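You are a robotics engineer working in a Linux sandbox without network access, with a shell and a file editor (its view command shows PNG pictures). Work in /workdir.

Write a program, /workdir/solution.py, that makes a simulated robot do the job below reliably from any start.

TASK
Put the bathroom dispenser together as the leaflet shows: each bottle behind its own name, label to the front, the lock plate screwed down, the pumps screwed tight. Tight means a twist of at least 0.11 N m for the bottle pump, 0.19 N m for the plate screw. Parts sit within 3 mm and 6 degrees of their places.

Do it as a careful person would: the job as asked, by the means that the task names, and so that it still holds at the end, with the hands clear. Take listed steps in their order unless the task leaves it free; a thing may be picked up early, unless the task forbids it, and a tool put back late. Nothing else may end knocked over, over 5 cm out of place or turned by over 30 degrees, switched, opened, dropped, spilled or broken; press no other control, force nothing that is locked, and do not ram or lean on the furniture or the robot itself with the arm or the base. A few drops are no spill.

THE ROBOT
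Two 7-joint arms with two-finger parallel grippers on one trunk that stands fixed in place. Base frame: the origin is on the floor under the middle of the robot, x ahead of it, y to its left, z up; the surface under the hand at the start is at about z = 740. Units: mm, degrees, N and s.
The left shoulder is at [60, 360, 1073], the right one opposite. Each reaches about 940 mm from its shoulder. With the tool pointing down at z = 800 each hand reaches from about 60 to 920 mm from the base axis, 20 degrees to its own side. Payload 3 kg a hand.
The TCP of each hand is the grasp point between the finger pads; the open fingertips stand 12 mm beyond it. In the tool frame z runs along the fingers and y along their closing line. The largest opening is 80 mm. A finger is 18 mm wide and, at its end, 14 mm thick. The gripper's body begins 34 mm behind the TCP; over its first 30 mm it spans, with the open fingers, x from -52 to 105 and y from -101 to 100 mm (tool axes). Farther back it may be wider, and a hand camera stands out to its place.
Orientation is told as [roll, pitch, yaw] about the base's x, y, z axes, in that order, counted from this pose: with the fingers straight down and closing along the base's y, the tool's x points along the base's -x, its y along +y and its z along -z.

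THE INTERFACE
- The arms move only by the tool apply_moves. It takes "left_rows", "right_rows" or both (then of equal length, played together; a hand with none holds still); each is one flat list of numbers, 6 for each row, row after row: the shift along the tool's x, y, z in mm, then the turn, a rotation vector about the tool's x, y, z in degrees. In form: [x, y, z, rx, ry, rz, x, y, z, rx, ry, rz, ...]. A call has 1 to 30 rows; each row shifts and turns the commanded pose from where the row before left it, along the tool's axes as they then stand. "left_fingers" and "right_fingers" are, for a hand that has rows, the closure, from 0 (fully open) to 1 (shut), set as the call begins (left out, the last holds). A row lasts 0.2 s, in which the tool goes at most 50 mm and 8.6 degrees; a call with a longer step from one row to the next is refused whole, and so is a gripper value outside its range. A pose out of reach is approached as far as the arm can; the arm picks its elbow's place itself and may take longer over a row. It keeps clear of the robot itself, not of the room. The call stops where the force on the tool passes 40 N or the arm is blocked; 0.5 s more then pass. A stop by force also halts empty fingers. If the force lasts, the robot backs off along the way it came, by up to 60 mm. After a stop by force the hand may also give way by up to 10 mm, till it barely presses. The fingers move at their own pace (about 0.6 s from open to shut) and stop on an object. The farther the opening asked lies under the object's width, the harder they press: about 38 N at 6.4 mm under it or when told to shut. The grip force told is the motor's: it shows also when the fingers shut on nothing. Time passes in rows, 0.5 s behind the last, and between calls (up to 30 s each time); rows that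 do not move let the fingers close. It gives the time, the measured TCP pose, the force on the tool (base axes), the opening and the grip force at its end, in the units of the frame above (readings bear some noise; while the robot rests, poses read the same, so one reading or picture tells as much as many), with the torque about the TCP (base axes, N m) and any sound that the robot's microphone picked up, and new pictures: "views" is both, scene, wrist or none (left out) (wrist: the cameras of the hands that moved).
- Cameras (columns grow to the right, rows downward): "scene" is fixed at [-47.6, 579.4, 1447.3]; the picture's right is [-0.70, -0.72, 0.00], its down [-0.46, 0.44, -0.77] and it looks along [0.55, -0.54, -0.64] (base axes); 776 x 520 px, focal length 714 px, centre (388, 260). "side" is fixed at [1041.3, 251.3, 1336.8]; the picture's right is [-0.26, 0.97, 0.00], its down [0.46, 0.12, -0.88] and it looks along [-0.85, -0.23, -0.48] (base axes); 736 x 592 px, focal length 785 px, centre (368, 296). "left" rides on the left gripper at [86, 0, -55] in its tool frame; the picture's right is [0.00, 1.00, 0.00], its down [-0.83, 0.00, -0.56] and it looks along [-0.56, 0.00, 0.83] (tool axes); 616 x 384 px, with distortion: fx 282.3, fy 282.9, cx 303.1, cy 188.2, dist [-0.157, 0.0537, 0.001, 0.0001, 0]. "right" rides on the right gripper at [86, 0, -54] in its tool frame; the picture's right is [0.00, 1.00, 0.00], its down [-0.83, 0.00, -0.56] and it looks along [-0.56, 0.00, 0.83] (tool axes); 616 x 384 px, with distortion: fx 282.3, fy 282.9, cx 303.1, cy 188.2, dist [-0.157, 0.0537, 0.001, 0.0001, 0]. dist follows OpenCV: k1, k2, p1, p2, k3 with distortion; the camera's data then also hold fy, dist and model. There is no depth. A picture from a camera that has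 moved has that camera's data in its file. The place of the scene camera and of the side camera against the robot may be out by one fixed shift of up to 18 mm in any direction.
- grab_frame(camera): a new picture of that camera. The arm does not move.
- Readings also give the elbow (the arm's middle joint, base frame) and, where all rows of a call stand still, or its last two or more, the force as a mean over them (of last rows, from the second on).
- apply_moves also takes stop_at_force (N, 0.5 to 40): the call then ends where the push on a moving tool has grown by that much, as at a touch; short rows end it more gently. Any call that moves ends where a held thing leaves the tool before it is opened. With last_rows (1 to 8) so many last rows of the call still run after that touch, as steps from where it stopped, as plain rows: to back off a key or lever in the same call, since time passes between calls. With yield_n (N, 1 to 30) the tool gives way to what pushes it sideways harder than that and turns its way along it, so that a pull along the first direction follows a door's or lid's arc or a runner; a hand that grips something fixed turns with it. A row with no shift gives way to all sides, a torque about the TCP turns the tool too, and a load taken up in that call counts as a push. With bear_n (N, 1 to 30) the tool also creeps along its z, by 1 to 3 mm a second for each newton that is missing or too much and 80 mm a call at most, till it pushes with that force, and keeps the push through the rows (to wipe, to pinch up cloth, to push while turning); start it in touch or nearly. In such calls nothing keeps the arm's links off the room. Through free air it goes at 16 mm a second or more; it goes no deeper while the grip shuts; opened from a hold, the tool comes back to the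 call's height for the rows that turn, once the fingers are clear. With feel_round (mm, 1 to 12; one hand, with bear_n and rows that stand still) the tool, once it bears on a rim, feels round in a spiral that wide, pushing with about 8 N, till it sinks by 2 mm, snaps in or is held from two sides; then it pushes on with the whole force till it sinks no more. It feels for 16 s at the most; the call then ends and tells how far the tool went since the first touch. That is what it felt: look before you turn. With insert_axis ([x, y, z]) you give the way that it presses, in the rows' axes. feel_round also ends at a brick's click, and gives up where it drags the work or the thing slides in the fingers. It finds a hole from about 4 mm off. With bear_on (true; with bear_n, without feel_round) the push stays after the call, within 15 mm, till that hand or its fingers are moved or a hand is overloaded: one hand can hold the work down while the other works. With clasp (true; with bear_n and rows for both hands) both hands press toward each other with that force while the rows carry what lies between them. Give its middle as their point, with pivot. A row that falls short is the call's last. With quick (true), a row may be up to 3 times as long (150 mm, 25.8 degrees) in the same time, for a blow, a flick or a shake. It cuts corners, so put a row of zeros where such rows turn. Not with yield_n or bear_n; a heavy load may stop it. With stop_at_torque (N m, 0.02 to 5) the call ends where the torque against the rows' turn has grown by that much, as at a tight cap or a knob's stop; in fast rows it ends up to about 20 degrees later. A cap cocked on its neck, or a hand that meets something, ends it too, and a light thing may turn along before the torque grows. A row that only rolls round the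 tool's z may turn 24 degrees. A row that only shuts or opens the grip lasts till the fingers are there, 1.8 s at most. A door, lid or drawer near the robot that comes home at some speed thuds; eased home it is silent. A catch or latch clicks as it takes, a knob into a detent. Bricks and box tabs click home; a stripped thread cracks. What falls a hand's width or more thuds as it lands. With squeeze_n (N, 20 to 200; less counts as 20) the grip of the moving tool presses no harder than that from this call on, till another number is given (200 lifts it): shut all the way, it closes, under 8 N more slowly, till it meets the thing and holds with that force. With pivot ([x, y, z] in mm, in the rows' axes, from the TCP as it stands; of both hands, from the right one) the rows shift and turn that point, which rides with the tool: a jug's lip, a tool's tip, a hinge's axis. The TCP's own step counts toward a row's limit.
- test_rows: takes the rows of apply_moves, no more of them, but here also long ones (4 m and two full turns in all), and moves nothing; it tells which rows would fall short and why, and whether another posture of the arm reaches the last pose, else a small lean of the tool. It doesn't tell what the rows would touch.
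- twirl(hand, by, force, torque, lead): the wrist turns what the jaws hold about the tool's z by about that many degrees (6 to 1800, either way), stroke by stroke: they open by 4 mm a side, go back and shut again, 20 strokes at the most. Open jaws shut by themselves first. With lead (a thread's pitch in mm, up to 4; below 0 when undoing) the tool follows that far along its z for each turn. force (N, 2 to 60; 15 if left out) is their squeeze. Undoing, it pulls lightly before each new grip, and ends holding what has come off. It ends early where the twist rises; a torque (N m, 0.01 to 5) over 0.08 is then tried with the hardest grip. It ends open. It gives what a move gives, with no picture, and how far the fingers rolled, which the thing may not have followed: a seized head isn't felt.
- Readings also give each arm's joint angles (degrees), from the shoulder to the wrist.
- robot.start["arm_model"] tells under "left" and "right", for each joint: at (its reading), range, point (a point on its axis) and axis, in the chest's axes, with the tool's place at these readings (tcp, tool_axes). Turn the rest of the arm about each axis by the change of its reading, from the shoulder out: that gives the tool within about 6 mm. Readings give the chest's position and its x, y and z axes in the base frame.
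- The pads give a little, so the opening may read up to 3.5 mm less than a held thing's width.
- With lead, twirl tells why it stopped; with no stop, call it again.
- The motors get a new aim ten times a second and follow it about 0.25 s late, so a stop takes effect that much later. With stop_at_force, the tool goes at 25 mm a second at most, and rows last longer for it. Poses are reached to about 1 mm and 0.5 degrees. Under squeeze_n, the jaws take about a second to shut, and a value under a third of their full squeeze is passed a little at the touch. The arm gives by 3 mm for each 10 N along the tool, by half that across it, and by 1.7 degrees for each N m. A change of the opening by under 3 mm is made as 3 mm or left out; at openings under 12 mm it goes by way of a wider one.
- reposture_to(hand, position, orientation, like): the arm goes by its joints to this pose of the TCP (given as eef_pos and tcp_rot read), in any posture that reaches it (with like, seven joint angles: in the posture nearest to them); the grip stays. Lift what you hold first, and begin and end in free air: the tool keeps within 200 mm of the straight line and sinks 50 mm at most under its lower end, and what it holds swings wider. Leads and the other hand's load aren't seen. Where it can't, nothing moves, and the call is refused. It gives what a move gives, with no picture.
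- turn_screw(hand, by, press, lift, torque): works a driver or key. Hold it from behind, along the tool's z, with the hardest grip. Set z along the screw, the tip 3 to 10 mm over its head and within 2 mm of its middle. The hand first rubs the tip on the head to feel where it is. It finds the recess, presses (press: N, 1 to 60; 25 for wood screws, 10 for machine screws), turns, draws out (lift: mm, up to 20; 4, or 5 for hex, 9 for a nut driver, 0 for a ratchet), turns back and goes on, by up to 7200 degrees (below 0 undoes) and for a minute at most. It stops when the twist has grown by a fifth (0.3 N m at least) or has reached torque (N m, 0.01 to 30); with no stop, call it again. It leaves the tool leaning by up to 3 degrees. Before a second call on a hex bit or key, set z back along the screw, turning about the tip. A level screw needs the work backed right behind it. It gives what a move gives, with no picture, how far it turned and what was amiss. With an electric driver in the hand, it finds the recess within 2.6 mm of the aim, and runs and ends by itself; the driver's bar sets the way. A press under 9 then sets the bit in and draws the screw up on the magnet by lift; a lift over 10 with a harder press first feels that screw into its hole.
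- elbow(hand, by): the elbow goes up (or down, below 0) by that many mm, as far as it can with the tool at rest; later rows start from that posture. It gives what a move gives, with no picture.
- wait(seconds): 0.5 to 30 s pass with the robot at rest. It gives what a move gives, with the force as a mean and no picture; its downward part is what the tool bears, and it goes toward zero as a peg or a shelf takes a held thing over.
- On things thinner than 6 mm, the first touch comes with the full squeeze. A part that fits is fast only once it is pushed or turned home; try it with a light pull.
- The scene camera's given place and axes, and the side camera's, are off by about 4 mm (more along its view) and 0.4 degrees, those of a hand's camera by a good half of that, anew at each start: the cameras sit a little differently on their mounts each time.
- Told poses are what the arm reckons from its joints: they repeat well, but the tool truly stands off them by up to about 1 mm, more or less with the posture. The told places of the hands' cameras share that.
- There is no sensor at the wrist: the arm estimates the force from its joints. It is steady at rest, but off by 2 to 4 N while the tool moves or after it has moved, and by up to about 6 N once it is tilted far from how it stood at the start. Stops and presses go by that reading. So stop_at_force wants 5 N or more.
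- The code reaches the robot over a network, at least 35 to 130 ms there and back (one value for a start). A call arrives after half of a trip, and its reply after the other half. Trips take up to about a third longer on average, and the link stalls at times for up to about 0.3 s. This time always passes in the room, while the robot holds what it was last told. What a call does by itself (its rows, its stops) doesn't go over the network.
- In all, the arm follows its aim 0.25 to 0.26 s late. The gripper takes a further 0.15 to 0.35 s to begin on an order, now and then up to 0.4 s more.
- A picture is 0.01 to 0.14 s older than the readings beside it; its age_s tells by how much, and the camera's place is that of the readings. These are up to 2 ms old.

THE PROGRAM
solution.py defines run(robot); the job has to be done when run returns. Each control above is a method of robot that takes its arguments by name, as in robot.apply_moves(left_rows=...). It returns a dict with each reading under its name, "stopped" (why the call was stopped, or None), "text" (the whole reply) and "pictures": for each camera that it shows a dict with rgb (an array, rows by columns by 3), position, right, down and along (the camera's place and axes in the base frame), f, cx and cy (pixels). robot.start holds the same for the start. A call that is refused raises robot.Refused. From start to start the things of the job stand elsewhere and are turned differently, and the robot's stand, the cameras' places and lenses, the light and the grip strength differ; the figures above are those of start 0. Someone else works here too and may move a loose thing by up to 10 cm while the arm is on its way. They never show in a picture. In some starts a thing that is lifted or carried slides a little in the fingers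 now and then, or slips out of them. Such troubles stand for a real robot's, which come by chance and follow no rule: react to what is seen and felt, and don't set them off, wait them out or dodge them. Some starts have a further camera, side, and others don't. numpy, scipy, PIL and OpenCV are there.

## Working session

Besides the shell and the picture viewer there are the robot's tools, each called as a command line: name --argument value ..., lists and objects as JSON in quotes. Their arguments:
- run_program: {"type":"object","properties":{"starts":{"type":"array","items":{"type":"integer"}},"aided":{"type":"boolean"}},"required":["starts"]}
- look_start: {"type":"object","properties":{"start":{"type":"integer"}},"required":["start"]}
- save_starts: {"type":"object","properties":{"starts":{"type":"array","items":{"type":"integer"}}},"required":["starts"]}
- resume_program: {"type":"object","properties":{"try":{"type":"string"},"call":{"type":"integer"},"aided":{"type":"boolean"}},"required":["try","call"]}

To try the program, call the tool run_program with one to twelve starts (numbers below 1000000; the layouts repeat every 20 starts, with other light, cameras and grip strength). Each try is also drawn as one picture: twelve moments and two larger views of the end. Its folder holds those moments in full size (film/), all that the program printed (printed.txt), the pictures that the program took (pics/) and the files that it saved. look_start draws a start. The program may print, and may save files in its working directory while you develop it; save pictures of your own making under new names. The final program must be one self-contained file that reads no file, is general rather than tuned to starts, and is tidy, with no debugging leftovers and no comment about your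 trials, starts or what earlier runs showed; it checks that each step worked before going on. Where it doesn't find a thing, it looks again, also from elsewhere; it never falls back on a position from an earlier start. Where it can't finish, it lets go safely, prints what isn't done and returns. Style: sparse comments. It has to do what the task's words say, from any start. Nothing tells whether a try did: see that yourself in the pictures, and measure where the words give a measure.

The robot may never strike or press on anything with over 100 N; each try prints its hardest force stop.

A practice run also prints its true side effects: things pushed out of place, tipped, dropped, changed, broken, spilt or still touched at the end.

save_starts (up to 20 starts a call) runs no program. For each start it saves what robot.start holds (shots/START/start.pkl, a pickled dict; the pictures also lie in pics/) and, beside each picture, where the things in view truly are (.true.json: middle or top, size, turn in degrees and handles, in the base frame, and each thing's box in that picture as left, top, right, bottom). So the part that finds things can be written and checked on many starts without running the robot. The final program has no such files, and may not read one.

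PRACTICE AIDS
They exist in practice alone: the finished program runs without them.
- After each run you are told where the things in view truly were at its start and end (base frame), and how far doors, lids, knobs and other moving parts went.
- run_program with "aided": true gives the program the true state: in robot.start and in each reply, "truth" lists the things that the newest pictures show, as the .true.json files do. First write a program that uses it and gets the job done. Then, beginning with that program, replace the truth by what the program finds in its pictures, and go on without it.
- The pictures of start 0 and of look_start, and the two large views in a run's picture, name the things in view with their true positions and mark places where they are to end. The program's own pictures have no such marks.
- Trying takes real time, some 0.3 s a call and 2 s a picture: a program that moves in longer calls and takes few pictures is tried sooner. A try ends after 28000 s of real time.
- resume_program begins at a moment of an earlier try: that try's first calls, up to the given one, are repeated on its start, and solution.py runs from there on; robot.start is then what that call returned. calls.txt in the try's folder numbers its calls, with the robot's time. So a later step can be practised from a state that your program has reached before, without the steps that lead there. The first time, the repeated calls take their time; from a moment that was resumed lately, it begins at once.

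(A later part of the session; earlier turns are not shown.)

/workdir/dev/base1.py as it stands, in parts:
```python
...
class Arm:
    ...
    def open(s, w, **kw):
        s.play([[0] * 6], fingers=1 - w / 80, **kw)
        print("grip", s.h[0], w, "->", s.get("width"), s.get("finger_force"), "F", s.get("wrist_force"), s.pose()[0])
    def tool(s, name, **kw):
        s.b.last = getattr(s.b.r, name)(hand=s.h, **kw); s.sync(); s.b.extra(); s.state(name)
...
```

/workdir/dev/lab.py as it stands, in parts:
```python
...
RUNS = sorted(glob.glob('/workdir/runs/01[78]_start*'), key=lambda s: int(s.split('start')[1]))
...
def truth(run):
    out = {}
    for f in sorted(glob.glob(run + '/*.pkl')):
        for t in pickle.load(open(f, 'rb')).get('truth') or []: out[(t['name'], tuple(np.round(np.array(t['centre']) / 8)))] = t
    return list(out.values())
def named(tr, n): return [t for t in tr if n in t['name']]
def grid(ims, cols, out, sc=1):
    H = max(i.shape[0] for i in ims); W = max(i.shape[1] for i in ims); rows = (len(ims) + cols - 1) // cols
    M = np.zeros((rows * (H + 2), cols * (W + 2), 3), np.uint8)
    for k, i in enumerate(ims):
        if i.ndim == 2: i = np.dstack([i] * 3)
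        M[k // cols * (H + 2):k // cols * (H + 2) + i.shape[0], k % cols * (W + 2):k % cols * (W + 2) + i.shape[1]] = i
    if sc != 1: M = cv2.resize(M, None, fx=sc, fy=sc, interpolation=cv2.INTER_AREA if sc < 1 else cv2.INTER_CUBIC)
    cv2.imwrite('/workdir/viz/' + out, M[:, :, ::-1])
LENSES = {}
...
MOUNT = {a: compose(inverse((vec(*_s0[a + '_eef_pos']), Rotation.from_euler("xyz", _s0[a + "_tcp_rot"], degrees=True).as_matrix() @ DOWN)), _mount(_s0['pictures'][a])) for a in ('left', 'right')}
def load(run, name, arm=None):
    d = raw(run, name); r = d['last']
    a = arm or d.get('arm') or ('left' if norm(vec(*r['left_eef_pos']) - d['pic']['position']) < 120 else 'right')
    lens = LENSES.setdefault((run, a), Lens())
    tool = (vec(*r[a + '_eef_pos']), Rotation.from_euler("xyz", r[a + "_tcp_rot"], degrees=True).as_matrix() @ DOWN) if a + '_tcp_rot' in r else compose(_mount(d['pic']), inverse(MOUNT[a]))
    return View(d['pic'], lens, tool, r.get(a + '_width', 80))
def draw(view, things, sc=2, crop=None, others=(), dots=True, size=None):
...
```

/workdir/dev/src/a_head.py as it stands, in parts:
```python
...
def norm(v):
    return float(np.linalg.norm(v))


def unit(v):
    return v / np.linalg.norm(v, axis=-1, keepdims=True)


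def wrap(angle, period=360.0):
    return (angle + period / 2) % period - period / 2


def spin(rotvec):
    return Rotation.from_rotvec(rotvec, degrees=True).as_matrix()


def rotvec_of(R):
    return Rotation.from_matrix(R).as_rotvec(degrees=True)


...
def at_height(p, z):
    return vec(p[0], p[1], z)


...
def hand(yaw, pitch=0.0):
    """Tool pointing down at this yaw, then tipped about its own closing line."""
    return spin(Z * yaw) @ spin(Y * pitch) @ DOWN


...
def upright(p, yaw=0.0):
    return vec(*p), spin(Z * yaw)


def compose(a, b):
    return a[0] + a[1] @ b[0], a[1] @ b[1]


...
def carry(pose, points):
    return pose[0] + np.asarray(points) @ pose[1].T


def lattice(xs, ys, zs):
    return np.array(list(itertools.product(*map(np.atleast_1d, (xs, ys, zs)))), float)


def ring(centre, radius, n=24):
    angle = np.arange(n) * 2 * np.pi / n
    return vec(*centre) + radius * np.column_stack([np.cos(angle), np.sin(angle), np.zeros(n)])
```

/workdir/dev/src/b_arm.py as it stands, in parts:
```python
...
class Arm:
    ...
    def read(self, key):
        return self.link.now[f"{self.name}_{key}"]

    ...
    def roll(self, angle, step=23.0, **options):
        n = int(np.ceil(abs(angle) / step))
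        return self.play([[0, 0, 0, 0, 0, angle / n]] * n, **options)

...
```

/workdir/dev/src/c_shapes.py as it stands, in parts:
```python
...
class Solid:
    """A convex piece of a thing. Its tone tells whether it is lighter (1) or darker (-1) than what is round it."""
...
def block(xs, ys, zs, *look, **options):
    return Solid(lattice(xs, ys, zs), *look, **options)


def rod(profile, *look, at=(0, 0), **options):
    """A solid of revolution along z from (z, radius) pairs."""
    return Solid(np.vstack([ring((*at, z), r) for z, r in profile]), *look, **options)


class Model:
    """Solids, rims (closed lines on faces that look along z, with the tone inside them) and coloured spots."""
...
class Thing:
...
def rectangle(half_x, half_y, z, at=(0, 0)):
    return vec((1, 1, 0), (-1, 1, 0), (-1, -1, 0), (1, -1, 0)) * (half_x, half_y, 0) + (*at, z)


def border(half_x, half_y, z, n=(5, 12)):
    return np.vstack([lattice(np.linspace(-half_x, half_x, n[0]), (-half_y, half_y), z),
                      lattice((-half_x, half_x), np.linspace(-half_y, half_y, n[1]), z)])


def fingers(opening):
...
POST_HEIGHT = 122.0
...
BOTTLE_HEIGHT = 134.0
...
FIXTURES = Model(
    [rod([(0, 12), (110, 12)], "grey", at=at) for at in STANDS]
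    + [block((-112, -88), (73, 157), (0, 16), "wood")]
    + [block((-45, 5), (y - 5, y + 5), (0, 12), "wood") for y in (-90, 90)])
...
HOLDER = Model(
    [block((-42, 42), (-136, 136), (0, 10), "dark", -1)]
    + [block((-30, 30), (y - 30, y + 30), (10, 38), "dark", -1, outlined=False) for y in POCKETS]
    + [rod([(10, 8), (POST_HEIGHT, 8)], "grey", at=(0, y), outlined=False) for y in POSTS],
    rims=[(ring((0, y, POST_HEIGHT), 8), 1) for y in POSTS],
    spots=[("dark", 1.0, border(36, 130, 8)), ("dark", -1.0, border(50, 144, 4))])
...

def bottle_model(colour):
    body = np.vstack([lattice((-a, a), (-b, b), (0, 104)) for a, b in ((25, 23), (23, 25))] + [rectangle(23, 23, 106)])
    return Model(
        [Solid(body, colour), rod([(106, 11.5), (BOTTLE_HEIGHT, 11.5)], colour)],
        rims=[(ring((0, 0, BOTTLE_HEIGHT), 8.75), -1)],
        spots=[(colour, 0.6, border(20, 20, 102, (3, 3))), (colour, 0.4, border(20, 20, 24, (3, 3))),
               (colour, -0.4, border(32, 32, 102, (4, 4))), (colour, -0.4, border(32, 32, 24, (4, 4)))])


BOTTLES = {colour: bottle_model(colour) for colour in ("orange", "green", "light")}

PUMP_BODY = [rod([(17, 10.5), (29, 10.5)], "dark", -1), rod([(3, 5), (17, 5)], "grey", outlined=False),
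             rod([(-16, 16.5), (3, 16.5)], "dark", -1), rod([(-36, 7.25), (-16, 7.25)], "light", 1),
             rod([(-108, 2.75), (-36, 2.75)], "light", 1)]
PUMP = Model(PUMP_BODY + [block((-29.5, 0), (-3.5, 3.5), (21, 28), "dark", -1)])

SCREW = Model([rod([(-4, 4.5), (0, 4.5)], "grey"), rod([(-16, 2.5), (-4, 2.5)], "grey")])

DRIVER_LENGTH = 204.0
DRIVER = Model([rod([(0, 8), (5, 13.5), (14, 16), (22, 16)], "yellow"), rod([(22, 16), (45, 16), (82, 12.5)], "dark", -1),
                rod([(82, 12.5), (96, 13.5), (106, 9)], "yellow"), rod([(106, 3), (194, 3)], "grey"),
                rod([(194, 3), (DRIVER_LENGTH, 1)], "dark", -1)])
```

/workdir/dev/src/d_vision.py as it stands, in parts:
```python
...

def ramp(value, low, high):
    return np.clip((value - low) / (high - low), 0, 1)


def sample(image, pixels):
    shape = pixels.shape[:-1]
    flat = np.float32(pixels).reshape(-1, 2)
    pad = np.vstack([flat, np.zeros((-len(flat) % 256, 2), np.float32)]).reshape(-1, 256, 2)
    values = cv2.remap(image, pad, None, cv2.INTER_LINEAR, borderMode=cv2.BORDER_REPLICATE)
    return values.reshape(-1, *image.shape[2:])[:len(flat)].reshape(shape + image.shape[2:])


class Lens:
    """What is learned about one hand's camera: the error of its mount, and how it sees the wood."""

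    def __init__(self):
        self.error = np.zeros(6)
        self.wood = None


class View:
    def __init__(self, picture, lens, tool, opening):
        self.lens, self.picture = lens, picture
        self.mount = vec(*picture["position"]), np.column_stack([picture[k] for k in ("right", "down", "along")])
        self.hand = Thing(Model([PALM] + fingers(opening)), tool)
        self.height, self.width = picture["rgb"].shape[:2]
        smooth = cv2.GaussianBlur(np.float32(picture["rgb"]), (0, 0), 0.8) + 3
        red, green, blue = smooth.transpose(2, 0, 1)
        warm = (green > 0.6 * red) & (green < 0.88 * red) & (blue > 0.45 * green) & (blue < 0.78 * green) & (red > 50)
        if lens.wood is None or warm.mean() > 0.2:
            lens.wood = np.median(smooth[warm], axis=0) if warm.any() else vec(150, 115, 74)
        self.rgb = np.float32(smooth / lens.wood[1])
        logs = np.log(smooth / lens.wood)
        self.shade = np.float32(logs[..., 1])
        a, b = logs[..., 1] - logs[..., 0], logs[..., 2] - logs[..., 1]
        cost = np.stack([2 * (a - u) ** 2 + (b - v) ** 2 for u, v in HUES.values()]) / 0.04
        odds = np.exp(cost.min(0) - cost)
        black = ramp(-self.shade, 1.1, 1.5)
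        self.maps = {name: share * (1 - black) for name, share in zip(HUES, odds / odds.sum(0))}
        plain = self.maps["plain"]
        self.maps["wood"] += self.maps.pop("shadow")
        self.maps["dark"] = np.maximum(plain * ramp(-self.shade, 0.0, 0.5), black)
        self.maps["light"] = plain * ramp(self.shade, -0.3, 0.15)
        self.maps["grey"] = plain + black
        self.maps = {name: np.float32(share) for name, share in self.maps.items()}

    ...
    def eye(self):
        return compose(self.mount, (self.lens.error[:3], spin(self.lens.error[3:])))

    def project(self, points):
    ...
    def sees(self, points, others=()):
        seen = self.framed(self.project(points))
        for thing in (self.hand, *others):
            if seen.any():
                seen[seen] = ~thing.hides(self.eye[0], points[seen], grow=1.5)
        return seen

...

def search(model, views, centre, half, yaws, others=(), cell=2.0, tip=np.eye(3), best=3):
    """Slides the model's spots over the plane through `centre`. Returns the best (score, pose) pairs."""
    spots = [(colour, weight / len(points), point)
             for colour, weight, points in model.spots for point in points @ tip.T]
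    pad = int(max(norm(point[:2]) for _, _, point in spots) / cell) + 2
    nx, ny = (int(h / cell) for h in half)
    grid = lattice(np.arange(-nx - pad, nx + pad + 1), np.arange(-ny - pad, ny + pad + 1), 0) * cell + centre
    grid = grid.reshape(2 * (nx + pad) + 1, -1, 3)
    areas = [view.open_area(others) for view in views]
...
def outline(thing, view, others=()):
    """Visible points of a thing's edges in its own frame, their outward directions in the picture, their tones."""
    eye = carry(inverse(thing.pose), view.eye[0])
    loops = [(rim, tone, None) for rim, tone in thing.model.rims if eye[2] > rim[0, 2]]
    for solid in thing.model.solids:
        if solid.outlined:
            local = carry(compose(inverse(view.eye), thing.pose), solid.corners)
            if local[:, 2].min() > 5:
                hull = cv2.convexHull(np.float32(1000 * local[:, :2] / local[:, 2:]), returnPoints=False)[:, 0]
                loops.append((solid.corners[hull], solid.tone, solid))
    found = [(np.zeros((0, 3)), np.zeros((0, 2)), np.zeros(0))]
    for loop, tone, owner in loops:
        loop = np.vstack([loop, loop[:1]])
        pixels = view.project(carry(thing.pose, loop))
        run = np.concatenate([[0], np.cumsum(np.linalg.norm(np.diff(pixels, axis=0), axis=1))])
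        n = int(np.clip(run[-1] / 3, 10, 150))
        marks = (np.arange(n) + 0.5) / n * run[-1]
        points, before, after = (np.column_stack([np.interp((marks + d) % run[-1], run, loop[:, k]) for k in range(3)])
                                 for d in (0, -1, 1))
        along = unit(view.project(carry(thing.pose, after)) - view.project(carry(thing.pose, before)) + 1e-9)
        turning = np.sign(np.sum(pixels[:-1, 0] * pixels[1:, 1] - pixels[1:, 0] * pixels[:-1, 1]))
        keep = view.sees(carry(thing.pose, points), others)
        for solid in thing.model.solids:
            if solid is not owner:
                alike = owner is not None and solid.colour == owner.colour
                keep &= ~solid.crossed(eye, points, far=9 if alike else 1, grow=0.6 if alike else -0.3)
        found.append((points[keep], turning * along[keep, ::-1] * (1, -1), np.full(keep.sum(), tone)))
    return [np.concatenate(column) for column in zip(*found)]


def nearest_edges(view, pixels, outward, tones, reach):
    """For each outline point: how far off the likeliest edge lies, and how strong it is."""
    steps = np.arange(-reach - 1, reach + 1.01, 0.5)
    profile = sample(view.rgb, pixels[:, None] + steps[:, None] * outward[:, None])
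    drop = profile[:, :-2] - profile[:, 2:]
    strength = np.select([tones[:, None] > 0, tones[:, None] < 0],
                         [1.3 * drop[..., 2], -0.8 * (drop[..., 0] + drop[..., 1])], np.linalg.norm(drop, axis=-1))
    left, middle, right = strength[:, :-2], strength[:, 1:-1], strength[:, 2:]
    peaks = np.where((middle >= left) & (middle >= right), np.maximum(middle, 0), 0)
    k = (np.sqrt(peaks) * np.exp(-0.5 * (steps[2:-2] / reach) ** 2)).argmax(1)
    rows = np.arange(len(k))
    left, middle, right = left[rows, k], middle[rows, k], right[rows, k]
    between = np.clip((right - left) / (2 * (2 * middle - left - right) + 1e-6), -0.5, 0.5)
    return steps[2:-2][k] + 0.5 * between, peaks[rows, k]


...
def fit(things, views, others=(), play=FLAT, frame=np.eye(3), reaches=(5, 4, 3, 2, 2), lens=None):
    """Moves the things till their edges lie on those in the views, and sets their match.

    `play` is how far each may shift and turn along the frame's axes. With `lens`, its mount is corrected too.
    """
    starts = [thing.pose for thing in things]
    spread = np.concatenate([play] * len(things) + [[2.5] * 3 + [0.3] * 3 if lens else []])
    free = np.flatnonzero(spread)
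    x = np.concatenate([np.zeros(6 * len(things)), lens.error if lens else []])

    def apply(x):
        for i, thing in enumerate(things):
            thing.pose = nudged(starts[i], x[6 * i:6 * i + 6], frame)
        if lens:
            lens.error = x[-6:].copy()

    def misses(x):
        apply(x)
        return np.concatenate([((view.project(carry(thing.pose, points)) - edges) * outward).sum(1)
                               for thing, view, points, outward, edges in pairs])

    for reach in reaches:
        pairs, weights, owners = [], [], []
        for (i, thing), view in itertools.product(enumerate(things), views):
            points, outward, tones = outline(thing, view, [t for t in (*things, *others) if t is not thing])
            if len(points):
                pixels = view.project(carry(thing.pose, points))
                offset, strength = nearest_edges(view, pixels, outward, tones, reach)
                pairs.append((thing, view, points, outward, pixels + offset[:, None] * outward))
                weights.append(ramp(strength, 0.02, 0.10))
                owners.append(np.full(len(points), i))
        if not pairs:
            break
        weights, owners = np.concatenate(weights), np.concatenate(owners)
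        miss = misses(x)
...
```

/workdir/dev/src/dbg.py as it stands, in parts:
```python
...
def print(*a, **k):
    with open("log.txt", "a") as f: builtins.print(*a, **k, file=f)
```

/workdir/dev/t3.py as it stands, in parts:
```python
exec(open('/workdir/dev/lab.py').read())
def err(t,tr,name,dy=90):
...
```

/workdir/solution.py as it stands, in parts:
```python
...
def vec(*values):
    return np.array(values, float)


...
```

View /workdir/viz/m1.png

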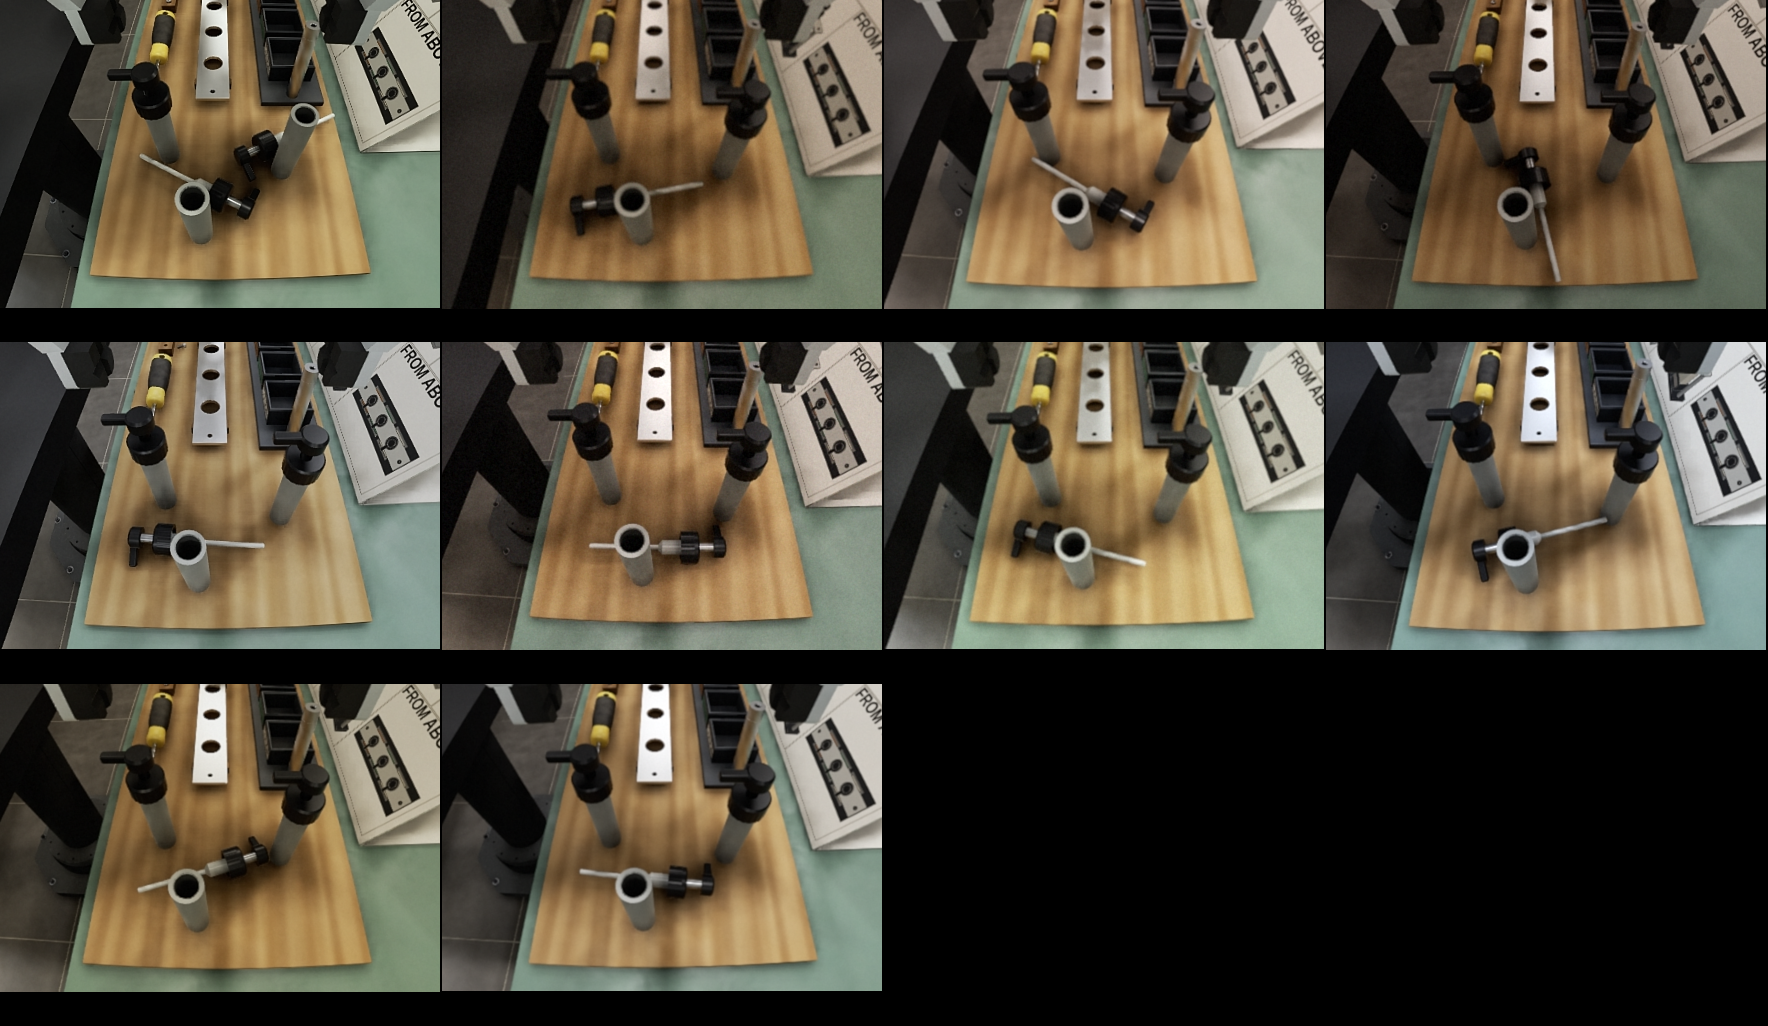

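```bash
cd /workdir; python3 - <<'E'
s=open('dev/src/d_vision.py').read()
s=s.replace('''    """What is learned about one hand's camera: the error of its mount, and how it sees the wood."""

    def __init__(self):
        self.error = np.zeros(6)
        self.wood = None
''','''    """What is learned about one hand's camera: the error of its mount, and how it sees the wood."""

    def __init__(self, picture, tool):
        self.offset = camera_axes(picture).T @ (picture["position"] - tool[0])
        self.error = np.zeros(6)
        self.wood = None
''')
s=s.replace('''class Lens:''','''def camera_axes(picture):
    return Rotation.from_matrix(np.column_stack([picture[k] for k in ("right", "down", "along")])).as_matrix()


class Lens:''')
s=s.replace('''        self.mount = vec(*picture["position"]), np.column_stack([picture[k] for k in ("right", "down", "along")])
        self.hand = Thing(Model([PALM] + fingers(opening)), tool)
''','''        self.mount = tool[0] + camera_axes(picture) @ lens.offset, camera_axes(picture)
        self.hand, self.opening = Thing(Model([PALM] + fingers(opening)), tool), opening
''')
s=s.replace('''def search(model''','''def likeness(spots, pose, views, others=()):
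    """How well the colours at the spots of a thing in this pose are as expected."""
    score = 0.0
    for colour, weight, points in spots:
        points, total, count = carry(pose, points), 0.1 * 0.3, 0.1
        for view in views:
            seen = view.sees(points, others)
            total, count = total + seen * sample(view.maps[colour], view.project(points)), count + seen
        score += weight * np.mean(total / count)
    return float(score)


def search(model''')
s=s.replace('''loops = [(rim, tone, None) for rim, tone in thing.model.rims if eye[2] > rim[0, 2]]''','''loops = [(rim, tone, None) for rim, tone in thing.model.rims]''')
s=s.replace('''def nearest_edges(''','''def seams(view):
    """The outline of the lines where the black pads meet the fingers."""
    top, front = view.opening / 2 + SEAM[0], view.opening / 2 + SEAM[1]
    points = np.vstack([lattice(np.linspace(-7, 6, 16), (-top, top), -5), lattice(9, (-front, front), np.linspace(-3, 8, 16))])
    ahead = points + np.repeat([X, -Z], 32, axis=0)
    along = unit(view.project(carry(view.hand.pose, ahead)) - view.project(carry(view.hand.pose, points)))
    across = along[:, ::-1] * (1, -1)
    return points, across * np.sign(across[:, :1] * points[:, 1:2]), -np.ones(len(points))


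def nearest_edges(''')
s=s.replace('''        for (i, thing), view in itertools.product(enumerate(things), views):
            points, outward, tones = outline(thing, view, [t for t in (*things, *others) if t is not thing])
            if len(points):
''','''        seen = [(i, thing, view, outline(thing, view, [t for t in (*things, *others) if t is not thing]))
                for i, thing in enumerate(things) for view in views]
        if lens:
            seen += [(-1, view.hand, view, seams(view)) for view in views]
        for i, thing, view, (points, outward, tones) in seen:
            if len(points):
''')
s=s.replace("[[2.5] * 3 + [0.3] * 3 if lens else []]","[[2, 2, 4, 0.3, 0.3, 0.3] if lens else []]")
s=s.replace('''def ramp(''','''SEAM = [9.4, 9.4]


def ramp(''',1)
open('dev/src/d_vision.py','w').write(s)
s=open('dev/lab.py').read()
s=s.replace("def load(run","MOUNT = {'left': (vec(86.1, 0, -53.9), MOUNT['left'][1]), 'right': (vec(85.7, 0, -55), MOUNT['right'][1])}\ndef load(run")
s=s.replace("    lens = LENSES.setdefault((run, a), Lens())\n","")
s=s.replace("    return View(d['pic']","    lens = LENSES.setdefault((run, a), Lens(d['pic'], tool))\n    return View(d['pic']")
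s+='''
def calibrated(run):
    tr = truth(run); q = named(tr, 'lock')[0]; h = named(tr, 'holder')[0]; out = {}
    for a, names in (('r', ['r0', 'r1', 'r2']), ('l', ['l0', 'l1', 'l2'])):
        vs = [load(run, n) for n in names]
        P = Thing(PLATE, upright((*q['centre'][:2], 762))); H = Thing(HOLDER, upright((*h['centre'][:2], 750)))
        fit([P], vs, others=[H], lens=vs[0].lens, play=vec(20, 20, 5, 0, 0, 20), reaches=(8, 6, 4, 3, 2, 2, 2))
        out[a] = P, vs
    return tr, at_height(named(tr, 'dispenser job board')[0]['centre'], 750), out
def resid(thing, view, others=(), reach=2):
    p, o, t = outline(thing, view, others); px = view.project(carry(thing.pose, p)); off, s = nearest_edges(view, px, o, t, reach)
    return p, off * np.linalg.norm(carry(thing.pose, p) - view.eye[0], axis=1) / 282, s
'''
open('dev/lab.py','w').write(s)
E
cat > dev/t4.py <<'E'
exec(open('/workdir/dev/lab.py').read())
for SEAM[:] in ([9.4,9.4],[9.2,9.6],[9.0,9.8]):
  res=[]
  for run in RUNS:
    tr,B,out=calibrated(run); q=named(tr,'lock')[0]
    for a,(P,vs) in out.items():
        r=[]
        for v in vs:
            p,o,t=seams(v); r.append(nearest_edges(v,v.project(carry(v.hand.pose,p)),o,t,2)[0])
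        r=np.median(r,0); res.append([*(P.p-q['centre']+(0,0,2)),np.median(r[:32]),np.median(r[32:]),*v.lens.error])
  res=np.array(res); print(SEAM,res.mean(0),res.std(0)); print('   ',res[::2].mean(0),res[1::2].mean(0))
E
python3 dev/t4.py
```

```text
[9.4, 9.4] [ 0.   -0.14  0.   -0.02 -0.03 -0.45  0.68 -0.69 -0.04  0.11 -0.04] [0.78 0.72 0.41 0.03 0.06 1.15 1.35 3.4  0.17 0.16 0.15]
    [ 0.   -0.06  0.01 -0.02 -0.04 -0.48  0.15  0.23 -0.13  0.16 -0.01] [ 0.01 -0.22 -0.01 -0.01 -0.03 -0.41  1.21 -1.61  0.04  0.05 -0.07]
[9.2, 9.6] [-0.02 -0.13 -0.29 -0.02 -0.06 -0.4   0.21 -0.63 -0.12  0.09 -0.02] [0.78 0.72 0.41 0.02 0.07 1.14 1.34 3.39 0.17 0.17 0.15]
    [-0.02 -0.07 -0.32 -0.02 -0.08 -0.48 -0.3   0.29 -0.19  0.16 -0.01] [-0.01 -0.2  -0.25 -0.02 -0.05 -0.32  0.72 -1.54 -0.05  0.03 -0.02]
[9.0, 9.8] [-0.03 -0.13 -0.57 -0.02 -0.1  -0.37 -0.26 -0.56 -0.19  0.08  0.01] [0.78 0.72 0.43 0.02 0.07 1.14 1.33 3.38 0.16 0.18 0.16]
    [-0.04 -0.07 -0.65 -0.02 -0.12 -0.49 -0.76  0.35 -0.26  0.16 -0.01] [-0.03 -0.19 -0.49 -0.03 -0.09 -0.24  0.23 -1.47 -0.13 -0.    0.03]
```

```bash
cd /workdir; sed -i 's/^SEAM = \[9.4, 9.4\]/SEAM = (9.35, 9.45)/' dev/src/d_vision.py; cat > dev/t4.py <<'E'
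exec(open('/workdir/dev/lab.py').read())
ims=[]
for run in (RUNS[0],):
    tr,B,out=calibrated(run)
    P,vs=out['r']; H=fit([Thing(HOLDER,upright(B+(85,0,0)))],vs[1:])
    ims.append(draw(vs[1],[H],sc=5,crop=H.at(-20,90,20),size=(660,500)))
    v=load(run,'r5'); 
    pump=Thing(PUMP,upright(B+(-70,-205,113)))
    vv=[load(run,n) for n in ('r3','r4','r5')]
    fit([pump],vv,play=vec(5,5,3,2,2,20)); print(pump.p-B,pump.yaw,pump.match,rotvec_of(pump.R))
    for v in vv[1:]: ims.append(draw(v,[pump],sc=5,crop=pump.p,size=(660,500)))
    s=Thing(SCREW,upright(B+(-100,85,20))); v=load(run,'l7'); fit([s],[v]); print(s.p-B,s.match)
    ims.append(draw(v,[s],sc=10,crop=s.p,size=(660,500)))
    d=Thing(DRIVER,(B+(-100,42,16.2),spin(X*92.8))); fit([d],[v],play=vec(20,20,3,3,0,20)); print(d.p-B,d.R[:,2],d.match)
    ims.append(draw(v,[d],sc=4,crop=d.at(0,0,50),size=(660,500)))
    vv=[load(run,n) for n in ('l3','l4','l5')]
    b=Thing(BOTTLES['orange'],upright(at_height(named(tr,'shampoo')[0]['centre'],750))); fit([b],vv,play=vec(20,20,3,0,0,20)); print(b.p-B,b.match)
    ims.append(draw(vv[0],[b],sc=3,crop=b.at(0,0,80),size=(660,500)))
grid(ims,3,'m1.png',1)
E
python3 dev/t4.py
```

```text
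[ -70.4  -205.24  112.66] -1.2548406669076158 0.6303775151570638 [ 1.61  0.73 -1.27]
[-98.59  84.27  20.  ] 0.75
[-99.08  48.59  23.29] [ 0.   -1.   -0.06] 0.6684844528419384
[-74.33 299.64   1.78] 0.8126235317176497
```

View /workdir/viz/m1.png

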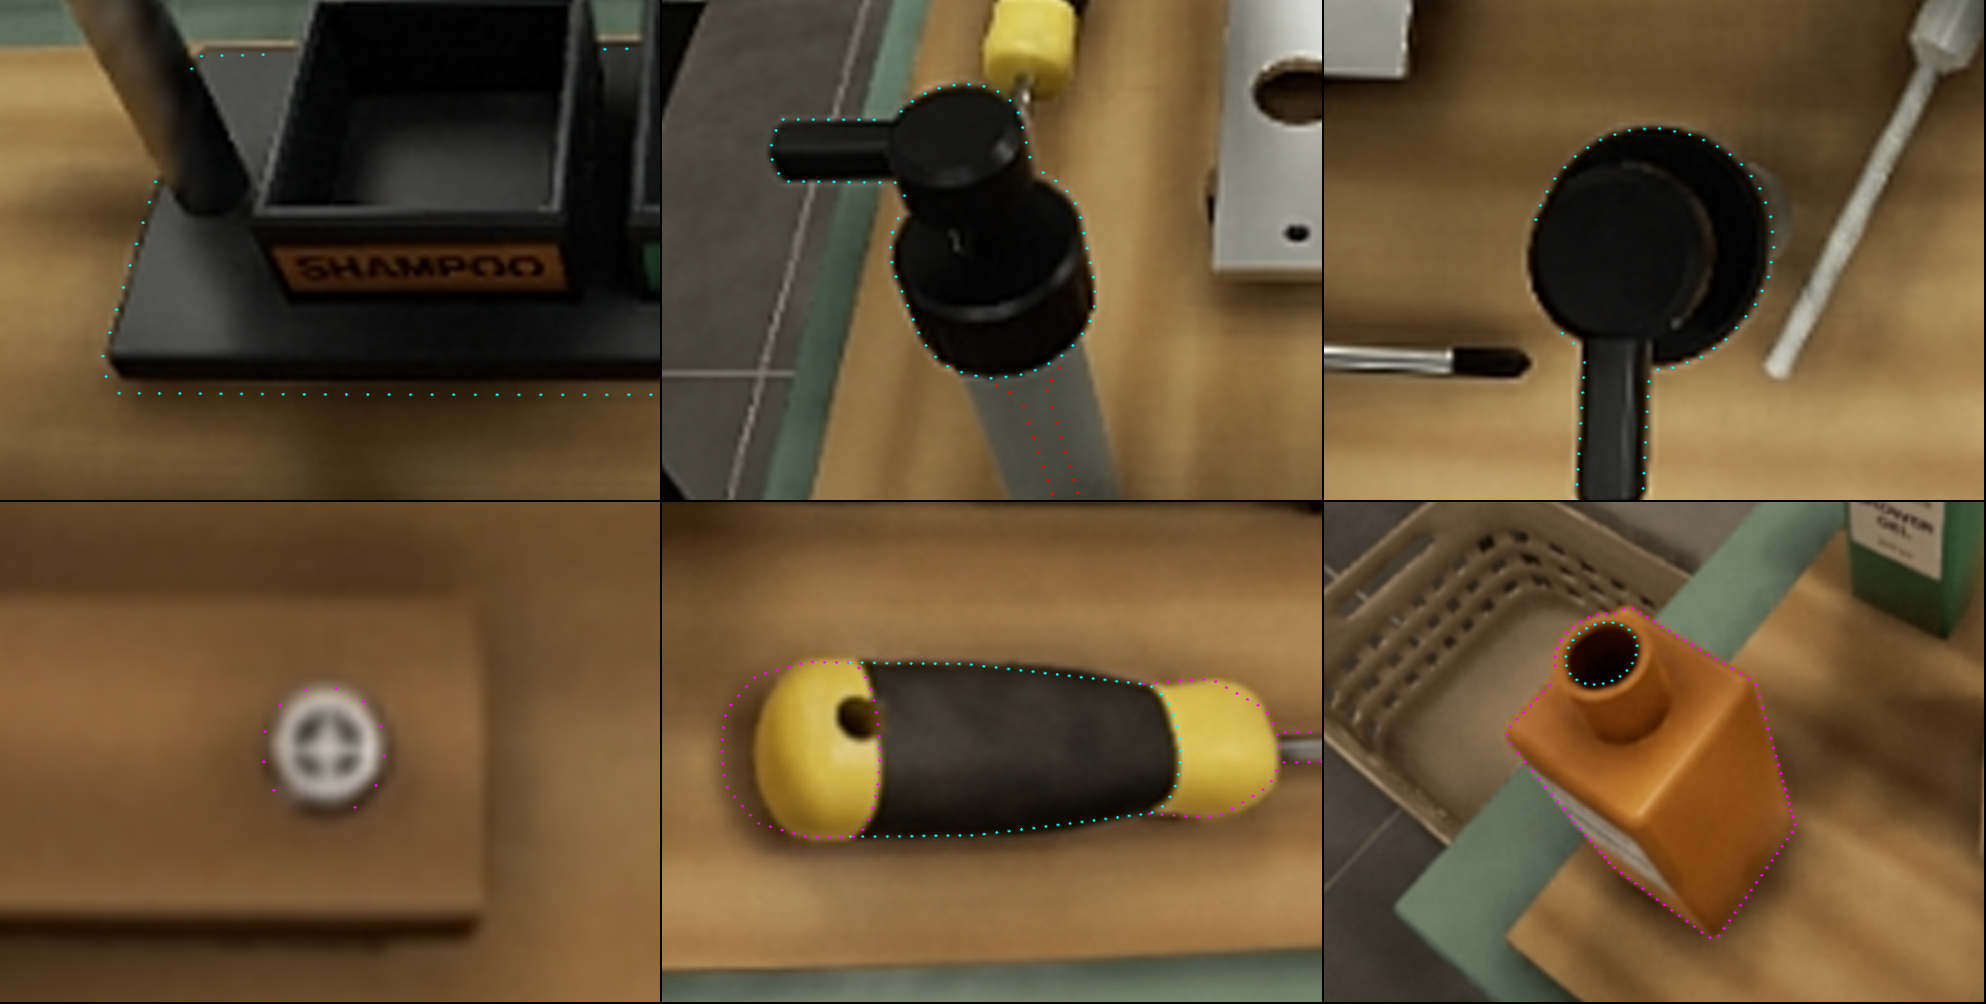

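```bash
cd /workdir; nproc; cat > dev/tune.py <<'E'
exec(open('/workdir/dev/lab.py').read())
def cost(items):
    tot=n=0
    for t,v,o in items:
        p,off,s=resid(t,v,o,3)
        if len(p): w=ramp(s,0.02,0.1); tot+=np.sum(w*np.exp(-(off/0.6)**2)*0.5+w*np.exp(-(off/1.5)**2)*0.5); n+=len(p)
    return tot/max(n,1)
def descend(build,x,names,steps=(1,0.5,0.25),between=None):
    x=np.array(x,float); best=cost(build(x))
    for st in steps:
        for rep in range(2):
            if between: between(x); best=cost(build(x))
            for k in range(len(x)):
                for sgn in (1,-1):
                    moved=False
                    while True:
                        y=x.copy(); y[k]+=sgn*st; c=cost(build(y))
                        if c>best+1e-4: x,best,moved=y,c,True
                        else: break
                    if moved: break
    print('%.3f'%best,dict(zip(names.split(),x.tolist())),flush=True); return x
data=[]
for run in RUNS[:16:2]:
    tr,B,out=calibrated(run); data.append((run,tr,B,out))
what=sys.argv[1]
if what=='holder':
    def build(x):
        m=Model([block((-x[0],x[0]),(-x[1],x[1]),(x[2],x[3]),"dark",-1)]+HOLDER.solids[1:],rims=[(ring((0,y*x[6],x[4]),x[5]),1) for y in (1,-1)])
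        return [(Thing(m,compose(P.pose,upright((105,0,-12)))),v,()) for run,tr,B,out in data for P,vs in out.values() for v in vs[1:]]
    descend(build,[42,136,4,10,122,8,122],'hx hy z0 z1 post r py')
if what=='driver':
    vs=[(out[a][0],load(run,n)) for run,tr,B,out in data[:6] for a,n in (('l','l7'),('r','r2'),('l','l2'))]
    def build(x):
        m=Model([rod([(0,x[3]),(4,x[4]),(11,x[5]),(x[6],x[7])],"yellow"),rod([(x[6],x[7]),(48,x[8]),(x[9],x[10])],"dark",-1),rod([(x[9],x[10]),(96,x[11]),(102,x[12]),(x[13],x[14])],"yellow"),rod([(x[13],x[15]),(x[16],x[15])],"grey"),rod([(x[16],x[15]),(199,x[15]),(204,1)],"dark",-1)])
        return [(Thing(m,compose(P.pose,(vec(-80,42+x[0],x[1]-12),spin(X*(90+x[2]))))),v,()) for P,v in vs]
    descend(build,[0,16,2.8,8,13,16,22,16.5,16,82,12.5,13.5,12,106,8,3,190],'dy z tilt r0 r4 r11 zcap rcap r48 zgrip rgrip r96 r102 zend rend rshaft zblack')
if what=='bottle':
    items=[]
    for run,tr,B,out in data[:5]:
        vv=[load(run,n) for n in ('l3','l4','l5')]
        bs=[Thing(BOTTLES[c],upright(at_height(named(tr,n)[0]['centre'],out['l'][0].p[2]-12),named(tr,n)[0]['yaw'])) for c,n in (('orange','shampoo'),('green','gel'),('light','lotion'))]
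        items.append((bs,vv))
    def model(x,c):
        a,b=x[0],x[0]-x[1]
        body=np.vstack([lattice((-p,p),(-q,q),(x[2],x[3]-x[1])) for p,q in ((a,b),(b,a))]+[rectangle(b,b,x[3]),rectangle(b,b,0)])
        return Model([Solid(body,c),rod([(x[3],x[4]),(x[5],x[4])],c)],rims=[(ring((0,0,x[5]),x[6]),-1)])
    def build(x):
        ms=[model(x,c) for c in BOTTLES]
        for bs,vv in items:
            for b,m in zip(bs,ms): b.model=m
        return [(b,v,[o for o in bs if o is not b]) for bs,vv in items for b in bs for v in vv]
    def between(x):
        build(x)
        for bs,vv in items: fit(bs,vv)
    descend(build,[25,2,2,106,11.5,134,8.75],'half chamfer foot shoulder neck top bore',between=between)
if what=='pump':
    items=[]
    for run,tr,B,out in data[:6]:
        vv=[load(run,n) for n in ('r3','r4','r5')]
        for t in named(tr,'pump'):
            if t['tilt']<5:
                items.append((Thing(PUMP,upright(at_height(vec(*t['centre'])+(7,0,0),out['r'][0].p[2]+101))),vv))
    def build(x):
        m=Model([rod([(x[0],x[1]),(28,x[1]),(29,x[1]-1)],"dark",-1),rod([(3,5),(17,5)],"grey",outlined=False),rod([(x[2],x[3]),(x[4]-1,x[3]),(x[4],x[3]-1)],"dark",-1),block((-x[5],0),(-x[6],x[6]),(x[7],x[8]),"dark",-1)])
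        for p,vv in items: p.model=m
        return [(p,v,()) for p,vv in items for v in vv]
    def between(x):
        build(x)
        for p,vv in items: fit([p],vv,play=vec(5,5,0,0,0,20))
    descend(build,[17,10.5,-16,16.5,3,29.5,3.5,21,28],'zhead rhead zc0 rc zc1 noz hw n0 n1',between=between)
E
for w in holder driver bottle pump; do (timeout 550 python3 dev/tune.py $w > /tmp/tune_$w.txt 2>&1 &) ; done; sleep 5; while pgrep -f tune.py >/dev/null; do sleep 3; done; tail -n 3 /tmp/tune_*.txt
```

```text
2
==> /tmp/tune_bottle.txt <==
0.767 {'half': 24.75, 'chamfer': 2.0, 'foot': 2.75, 'shoulder': 109.75, 'neck': 12.75, 'top': 133.75, 'bore': 9.0}

==> /tmp/tune_driver.txt <==
0.586 {'dy': 0.0, 'z': 17.5, 'tilt': 2.8, 'r0': 9.0, 'r4': 15.25, 'r11': 17.5, 'zcap': 22.25, 'rcap': 16.75, 'r48': 17.0, 'zgrip': 76.75, 'rgrip': 13.0, 'r96': 13.5, 'r102': 10.0, 'zend': 105.5, 'rend': 8.0, 'rshaft': 2.0, 'zblack': 191.0}

==> /tmp/tune_holder.txt <==
0.860 {'hx': 42.0, 'hy': 136.5, 'z0': 4.25, 'z1': 10.5, 'post': 123.0, 'r': 8.25, 'py': 122.25}

==> /tmp/tune_pump.txt <==
```

```bash
cd /workdir; cat /tmp/tune_pump.txt; python3 - <<'E'
s=open('dev/src/c_shapes.py').read()
s=s.replace('block((-42, 42), (-136, 136), (0, 10), "dark", -1)','block((-42, 42), (-136.3, 136.3), (4, 10.5), "dark", -1)')
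s=s.replace('ring((0, y, POST_HEIGHT), 8), 1','ring((0, y, POST_HEIGHT), 8.2), 1')
old=s[s.index('def bottle_model'):]
new='''def bottle_model(colour):
    walls = [lattice((-a, a), (-b, b), (2.5, 107)) for a, b in ((24.8, 23), (23, 24.8))]
    body = np.vstack(walls + [rectangle(23, 23, z) for z in (0, 109)])
    return Model(
        [Solid(body, colour), rod([(109, 12.3), (BOTTLE_HEIGHT, 12.3)], colour)],
        rims=[(ring((0, 0, BOTTLE_HEIGHT), 8.9), -1)],
        spots=[(colour, 0.6, border(20, 20, 102, (3, 3))), (colour, 0.4, border(20, 20, 24, (3, 3))),
               (colour, -0.4, border(32, 32, 102, (4, 4))), (colour, -0.4, border(32, 32, 24, (4, 4)))])


BOTTLES = {colour: bottle_model(colour) for colour in ("orange", "green", "light")}

# A pump's origin is where its collar is gripped; a screw's is the top of its head; the driver's is the handle's end.
PUMP_BODY = [rod([(17, 10.5), (29, 10.5)], "dark", -1), rod([(3, 5), (17, 5)], "grey", outlined=False),
             rod([(-16, 16.5), (3, 16.5)], "dark", -1), rod([(-36, 7.25), (-16, 7.25)], "light", 1),
             rod([(-108, 2.75), (-36, 2.75)], "light", 1)]
PUMP_TOP = [("dark", 0.5, lattice(0, (-12, 0, 12), (-12, -2))), ("dark", 0.3, lattice(0, (-6, 6), (20, 26)))]
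PUMP = Model(
    PUMP_BODY + [block((-29.5, 0), (-3.5, 3.5), (21, 28), "dark", -1)],
    spots=PUMP_TOP + [("grey", 0.5, lattice(0, 0, np.arange(-104, -20, 8))), ("light", 0.2, lattice(0, 0, (-22, -30))),
                      ("grey", -0.4, lattice(0, (-9, 9), np.arange(-104, -40, 16))),
                      ("dark", -0.5, lattice(0, (-24, 24), (-12, -2)))])
NOZZLE = [("dark", 1.0, lattice((-18, -21, -24, -27), 0, 24.5)), ("dark", -0.5, lattice((-21, -26), (-7, 7), 24.5))]

SCREW = Model(
    [rod([(-4, 4.5), (-1, 4.5), (0, 3.5)], "grey"), rod([(-16, 2.5), (-4, 2.5)], "grey")],
    spots=[("grey", 0.5, lattice(0, (-3, 0, 3), -2)), ("grey", 0.5, lattice(0, 0, (-6, -10, -14))),
           ("grey", -0.5, lattice(0, (-5, 5), (-10, -14))), ("grey", -0.5, vec((0, 0, 3), (0, 8, -2), (0, -8, -2), (0, 0, -20)))])

DRIVER_LENGTH = 204.0
DRIVER = Model(
    [rod([(0, 9), (4, 14.5), (11, 16.7), (22, 16.5)], "yellow"), rod([(22, 16.5), (48, 16.5), (78, 13)], "dark", -1),
     rod([(78, 13), (96, 13.5), (102, 10.5), (105.5, 7.5)], "yellow"), rod([(105.5, 2.7), (190, 2.7)], "grey"),
     rod([(190, 2.7), (199, 2.7), (DRIVER_LENGTH, 1)], "dark", -1)],
    spots=[("yellow", 0.4, lattice(0, (-8, 0, 8), (8, 16))), ("yellow", 0.4, lattice(0, (-6, 0, 6), (86, 98))),
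           ("dark", 0.4, lattice(0, (-8, 8), (32, 50, 68))), ("grey", 0.3, lattice(0, 0, np.arange(115, 200, 12))),
           ("dark", -0.3, lattice(0, (-24, 24), (32, 50, 68)))])
'''
s=s.replace(old,new); open('dev/src/c_shapes.py','w').write(s)
E
cat > dev/t5.py <<'E'
exec(open('/workdir/dev/lab.py').read())
ims=[]
def lying(tilt): return spin(Y*tilt)
for run in RUNS:
    tr,B,out=calibrated(run); t0=time.time()
    board=Thing(FIXTURES,upright(B)); holder=Thing(HOLDER,upright(B+(85,0,0))); plate=out['l'][0]
    vv=[load(run,n) for n in ('l0','l3','l4','l5')]; bs=[]; txt=''
    for c,n in (('orange','shampoo'),('green','gel'),('light','lotion')):
        f=search(BOTTLES[c],vv,B,(170,370),range(0,90,6),cell=3,best=2)
        b=Thing(BOTTLES[c],f[0][1]); bs.append(b); txt+=' %.2f/%.2f'%(f[0][0],f[1][0])
    for b in bs: fit([b],vv[1:],[o for o in bs if o is not b])
    for b,n in zip(bs,('shampoo','gel','lotion')):
        q=named(tr,n)[0]; sc=[]
        for k in range(4):
            pose=compose(b.pose,upright((0,0,0),90*k)); P=carry(pose,lattice(-25,np.arange(-16,17),np.arange(44,85))); best=-1
            for v in vv[1:]:
                facing=unit(v.eye[0]-P.mean(0))@-pose[1][:,0]
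                seen=v.sees(P,[o for o in bs if o is not b])
                if facing>0.25 and seen.mean()>0.7:
                    g=sample(v.shade,v.project(P))[seen]; best=max(best,np.percentile(g,70)-np.percentile(g,3))
            sc.append(best)
        k=round(wrap(q['yaw']+90-b.yaw)/90)%4; sc=np.roll(sc,-k)
        txt+=' | %4.1f %4.1f %4.1f m%.2f %s'%(*(b.p-q['centre'])[:2],wrap(b.yaw-q['yaw'],90),b.match,' '.join('%.2f'%s if s>-1 else ' -- ' for s in sc))
    print(run[-2:],txt,'%.1fs'%(time.time()-t0))
E
python3 dev/t5.py
```

```text
20  0.58/0.37 0.59/0.31 0.57/0.33 |  0.6 -0.4 -0.3 m0.92  --  0.07 0.27 0.04 |  0.7  0.1  0.5 m0.84 0.42  --   --  0.12 |  1.4 -0.3  0.6 m0.94 0.34 0.08 0.14  --  0.5s
21  0.58/0.35 0.50/0.30 0.56/0.35 | -0.4  0.4 -0.2 m0.93  --  0.06 0.20 0.05 | -0.2  0.3  0.1 m0.89 0.44  --   --  0.18 | -0.2  0.2  0.6 m0.94 0.37 0.21 0.10  --  0.5s
22  0.60/0.31 0.65/0.36 0.59/0.39 | -0.6 -0.4 -0.4 m0.94  --  0.08 0.23 0.06 | -0.6 -0.3 -0.7 m0.89  --  0.06 0.19  --  | -0.6 -0.5 -0.2 m0.92 0.29  --  0.09 0.16 0.5s
24  0.56/0.35 0.66/0.35 0.56/0.34 | -0.3 -0.9 -0.2 m0.92  --  0.12 0.19 0.05 | -0.2 -0.8 -0.5 m0.84 0.38 0.11  --   --  | -0.3 -1.1  0.6 m0.94 0.36  --   --  0.14 0.5s
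27  0.51/0.30 0.51/0.27 0.61/0.34 |  1.1 -0.8 -0.7 m0.90  --  0.07 0.19 0.04 |  1.0 -0.8 -0.0 m0.87 0.47  --   --  0.15 |  1.3 -1.0  0.7 m0.97 0.31  --  0.10 0.16 0.5s
28  0.61/0.36 0.60/0.35 0.58/0.35 |  1.0 -0.1 -0.9 m0.93  --  0.07 0.21 0.02 |  1.1 -0.4  0.1 m0.87 0.37  --   --  0.09 |  0.7 -0.6  0.3 m0.94 0.28  --  0.11 0.17 0.5s
29  0.61/0.35 0.54/0.31 0.53/0.37 |  0.8  0.6 -0.8 m0.92 0.35 0.05  --  0.04 |  0.9  0.6  0.1 m0.89 0.40  --   --  0.14 |  0.9  0.5  0.6 m0.96 0.35  --  0.10 0.21 0.5s
30  0.44/0.28 0.54/0.30 0.61/0.36 |  0.4 -1.1 -1.7 m0.92  --  0.06 0.07 0.15 |  0.4 -1.2  0.2 m0.85 0.37  --   --  0.12 |  0.2 -1.2  0.3 m0.93  --  0.07 0.10  --  0.5s
31  0.50/0.32 0.62/0.30 0.60/0.35 |  0.2  0.4  0.2 m0.86 0.30 0.13  --  0.04 |  0.4  0.7 -0.4 m0.90 0.47 0.13  --   --  |  0.2  0.1  0.3 m0.97 0.42  --  0.08 0.20 0.5s
32  0.50/0.29 0.52/0.27 0.60/0.36 | -0.6  0.8  0.1 m0.91  --  0.06 0.26 0.05 | -0.4  0.8  0.2 m0.84 0.36  --   --  0.11 | -0.3  0.6 -0.1 m0.96 0.29 0.11  --  0.07 0.5s
33  0.48/0.30 0.59/0.33 0.54/0.34 | -1.0  0.1  0.5 m0.88 0.32 0.16  --  0.07 | -1.1  0.4  0.3 m0.89 0.54  --   --  0.17 | -0.5  0.5 -0.3 m0.95 0.51 0.05 0.17  --  0.5s
34  0.55/0.30 0.60/0.34 0.55/0.35 | -0.8 -1.1 -0.3 m0.93  --  0.06 0.25 0.05 | -0.9 -1.2  0.1 m0.89 0.50  --   --  0.15 | -0.9 -1.2  0.5 m0.97 0.42 0.06  --   --  0.5s
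35  0.53/0.37 0.54/0.31 0.58/0.35 |  0.3 -0.2  0.1 m0.96  --  0.04 0.17 0.03 |  0.5 -0.2  0.6 m0.84  --  0.14 0.20  --  |  0.1 -0.5  0.5 m0.90 0.46  --  0.15 0.20 0.5s
37  0.46/0.36 0.55/0.34 0.58/0.37 | -0.6 -6.9 -13.6 m0.21  --  0.14 0.29 0.04 | -0.4  1.4  0.7 m0.84  --  0.09 0.14  --  | -0.7  1.0  0.4 m0.93 0.35  --  0.06 0.12 0.5s
38  0.56/0.34 0.58/0.34 0.58/0.37 | -0.1 -0.8 -0.5 m0.92  --  0.07 0.22 0.03 | -0.1 -0.9  0.2 m0.91 0.61  --   --  0.16 | -0.0 -0.8  0.3 m0.97 0.50  --  0.10 0.18 0.5s
39  0.55/0.28 0.57/0.33 0.56/0.40 | -1.2  0.1 -0.5 m0.87  --  0.06 0.20 0.04 | -1.4 -0.1  0.2 m0.90 0.57  --   --  0.17 | -1.3 -0.1 -1.4 m0.95 0.46 0.11  --  0.15 0.5s
```

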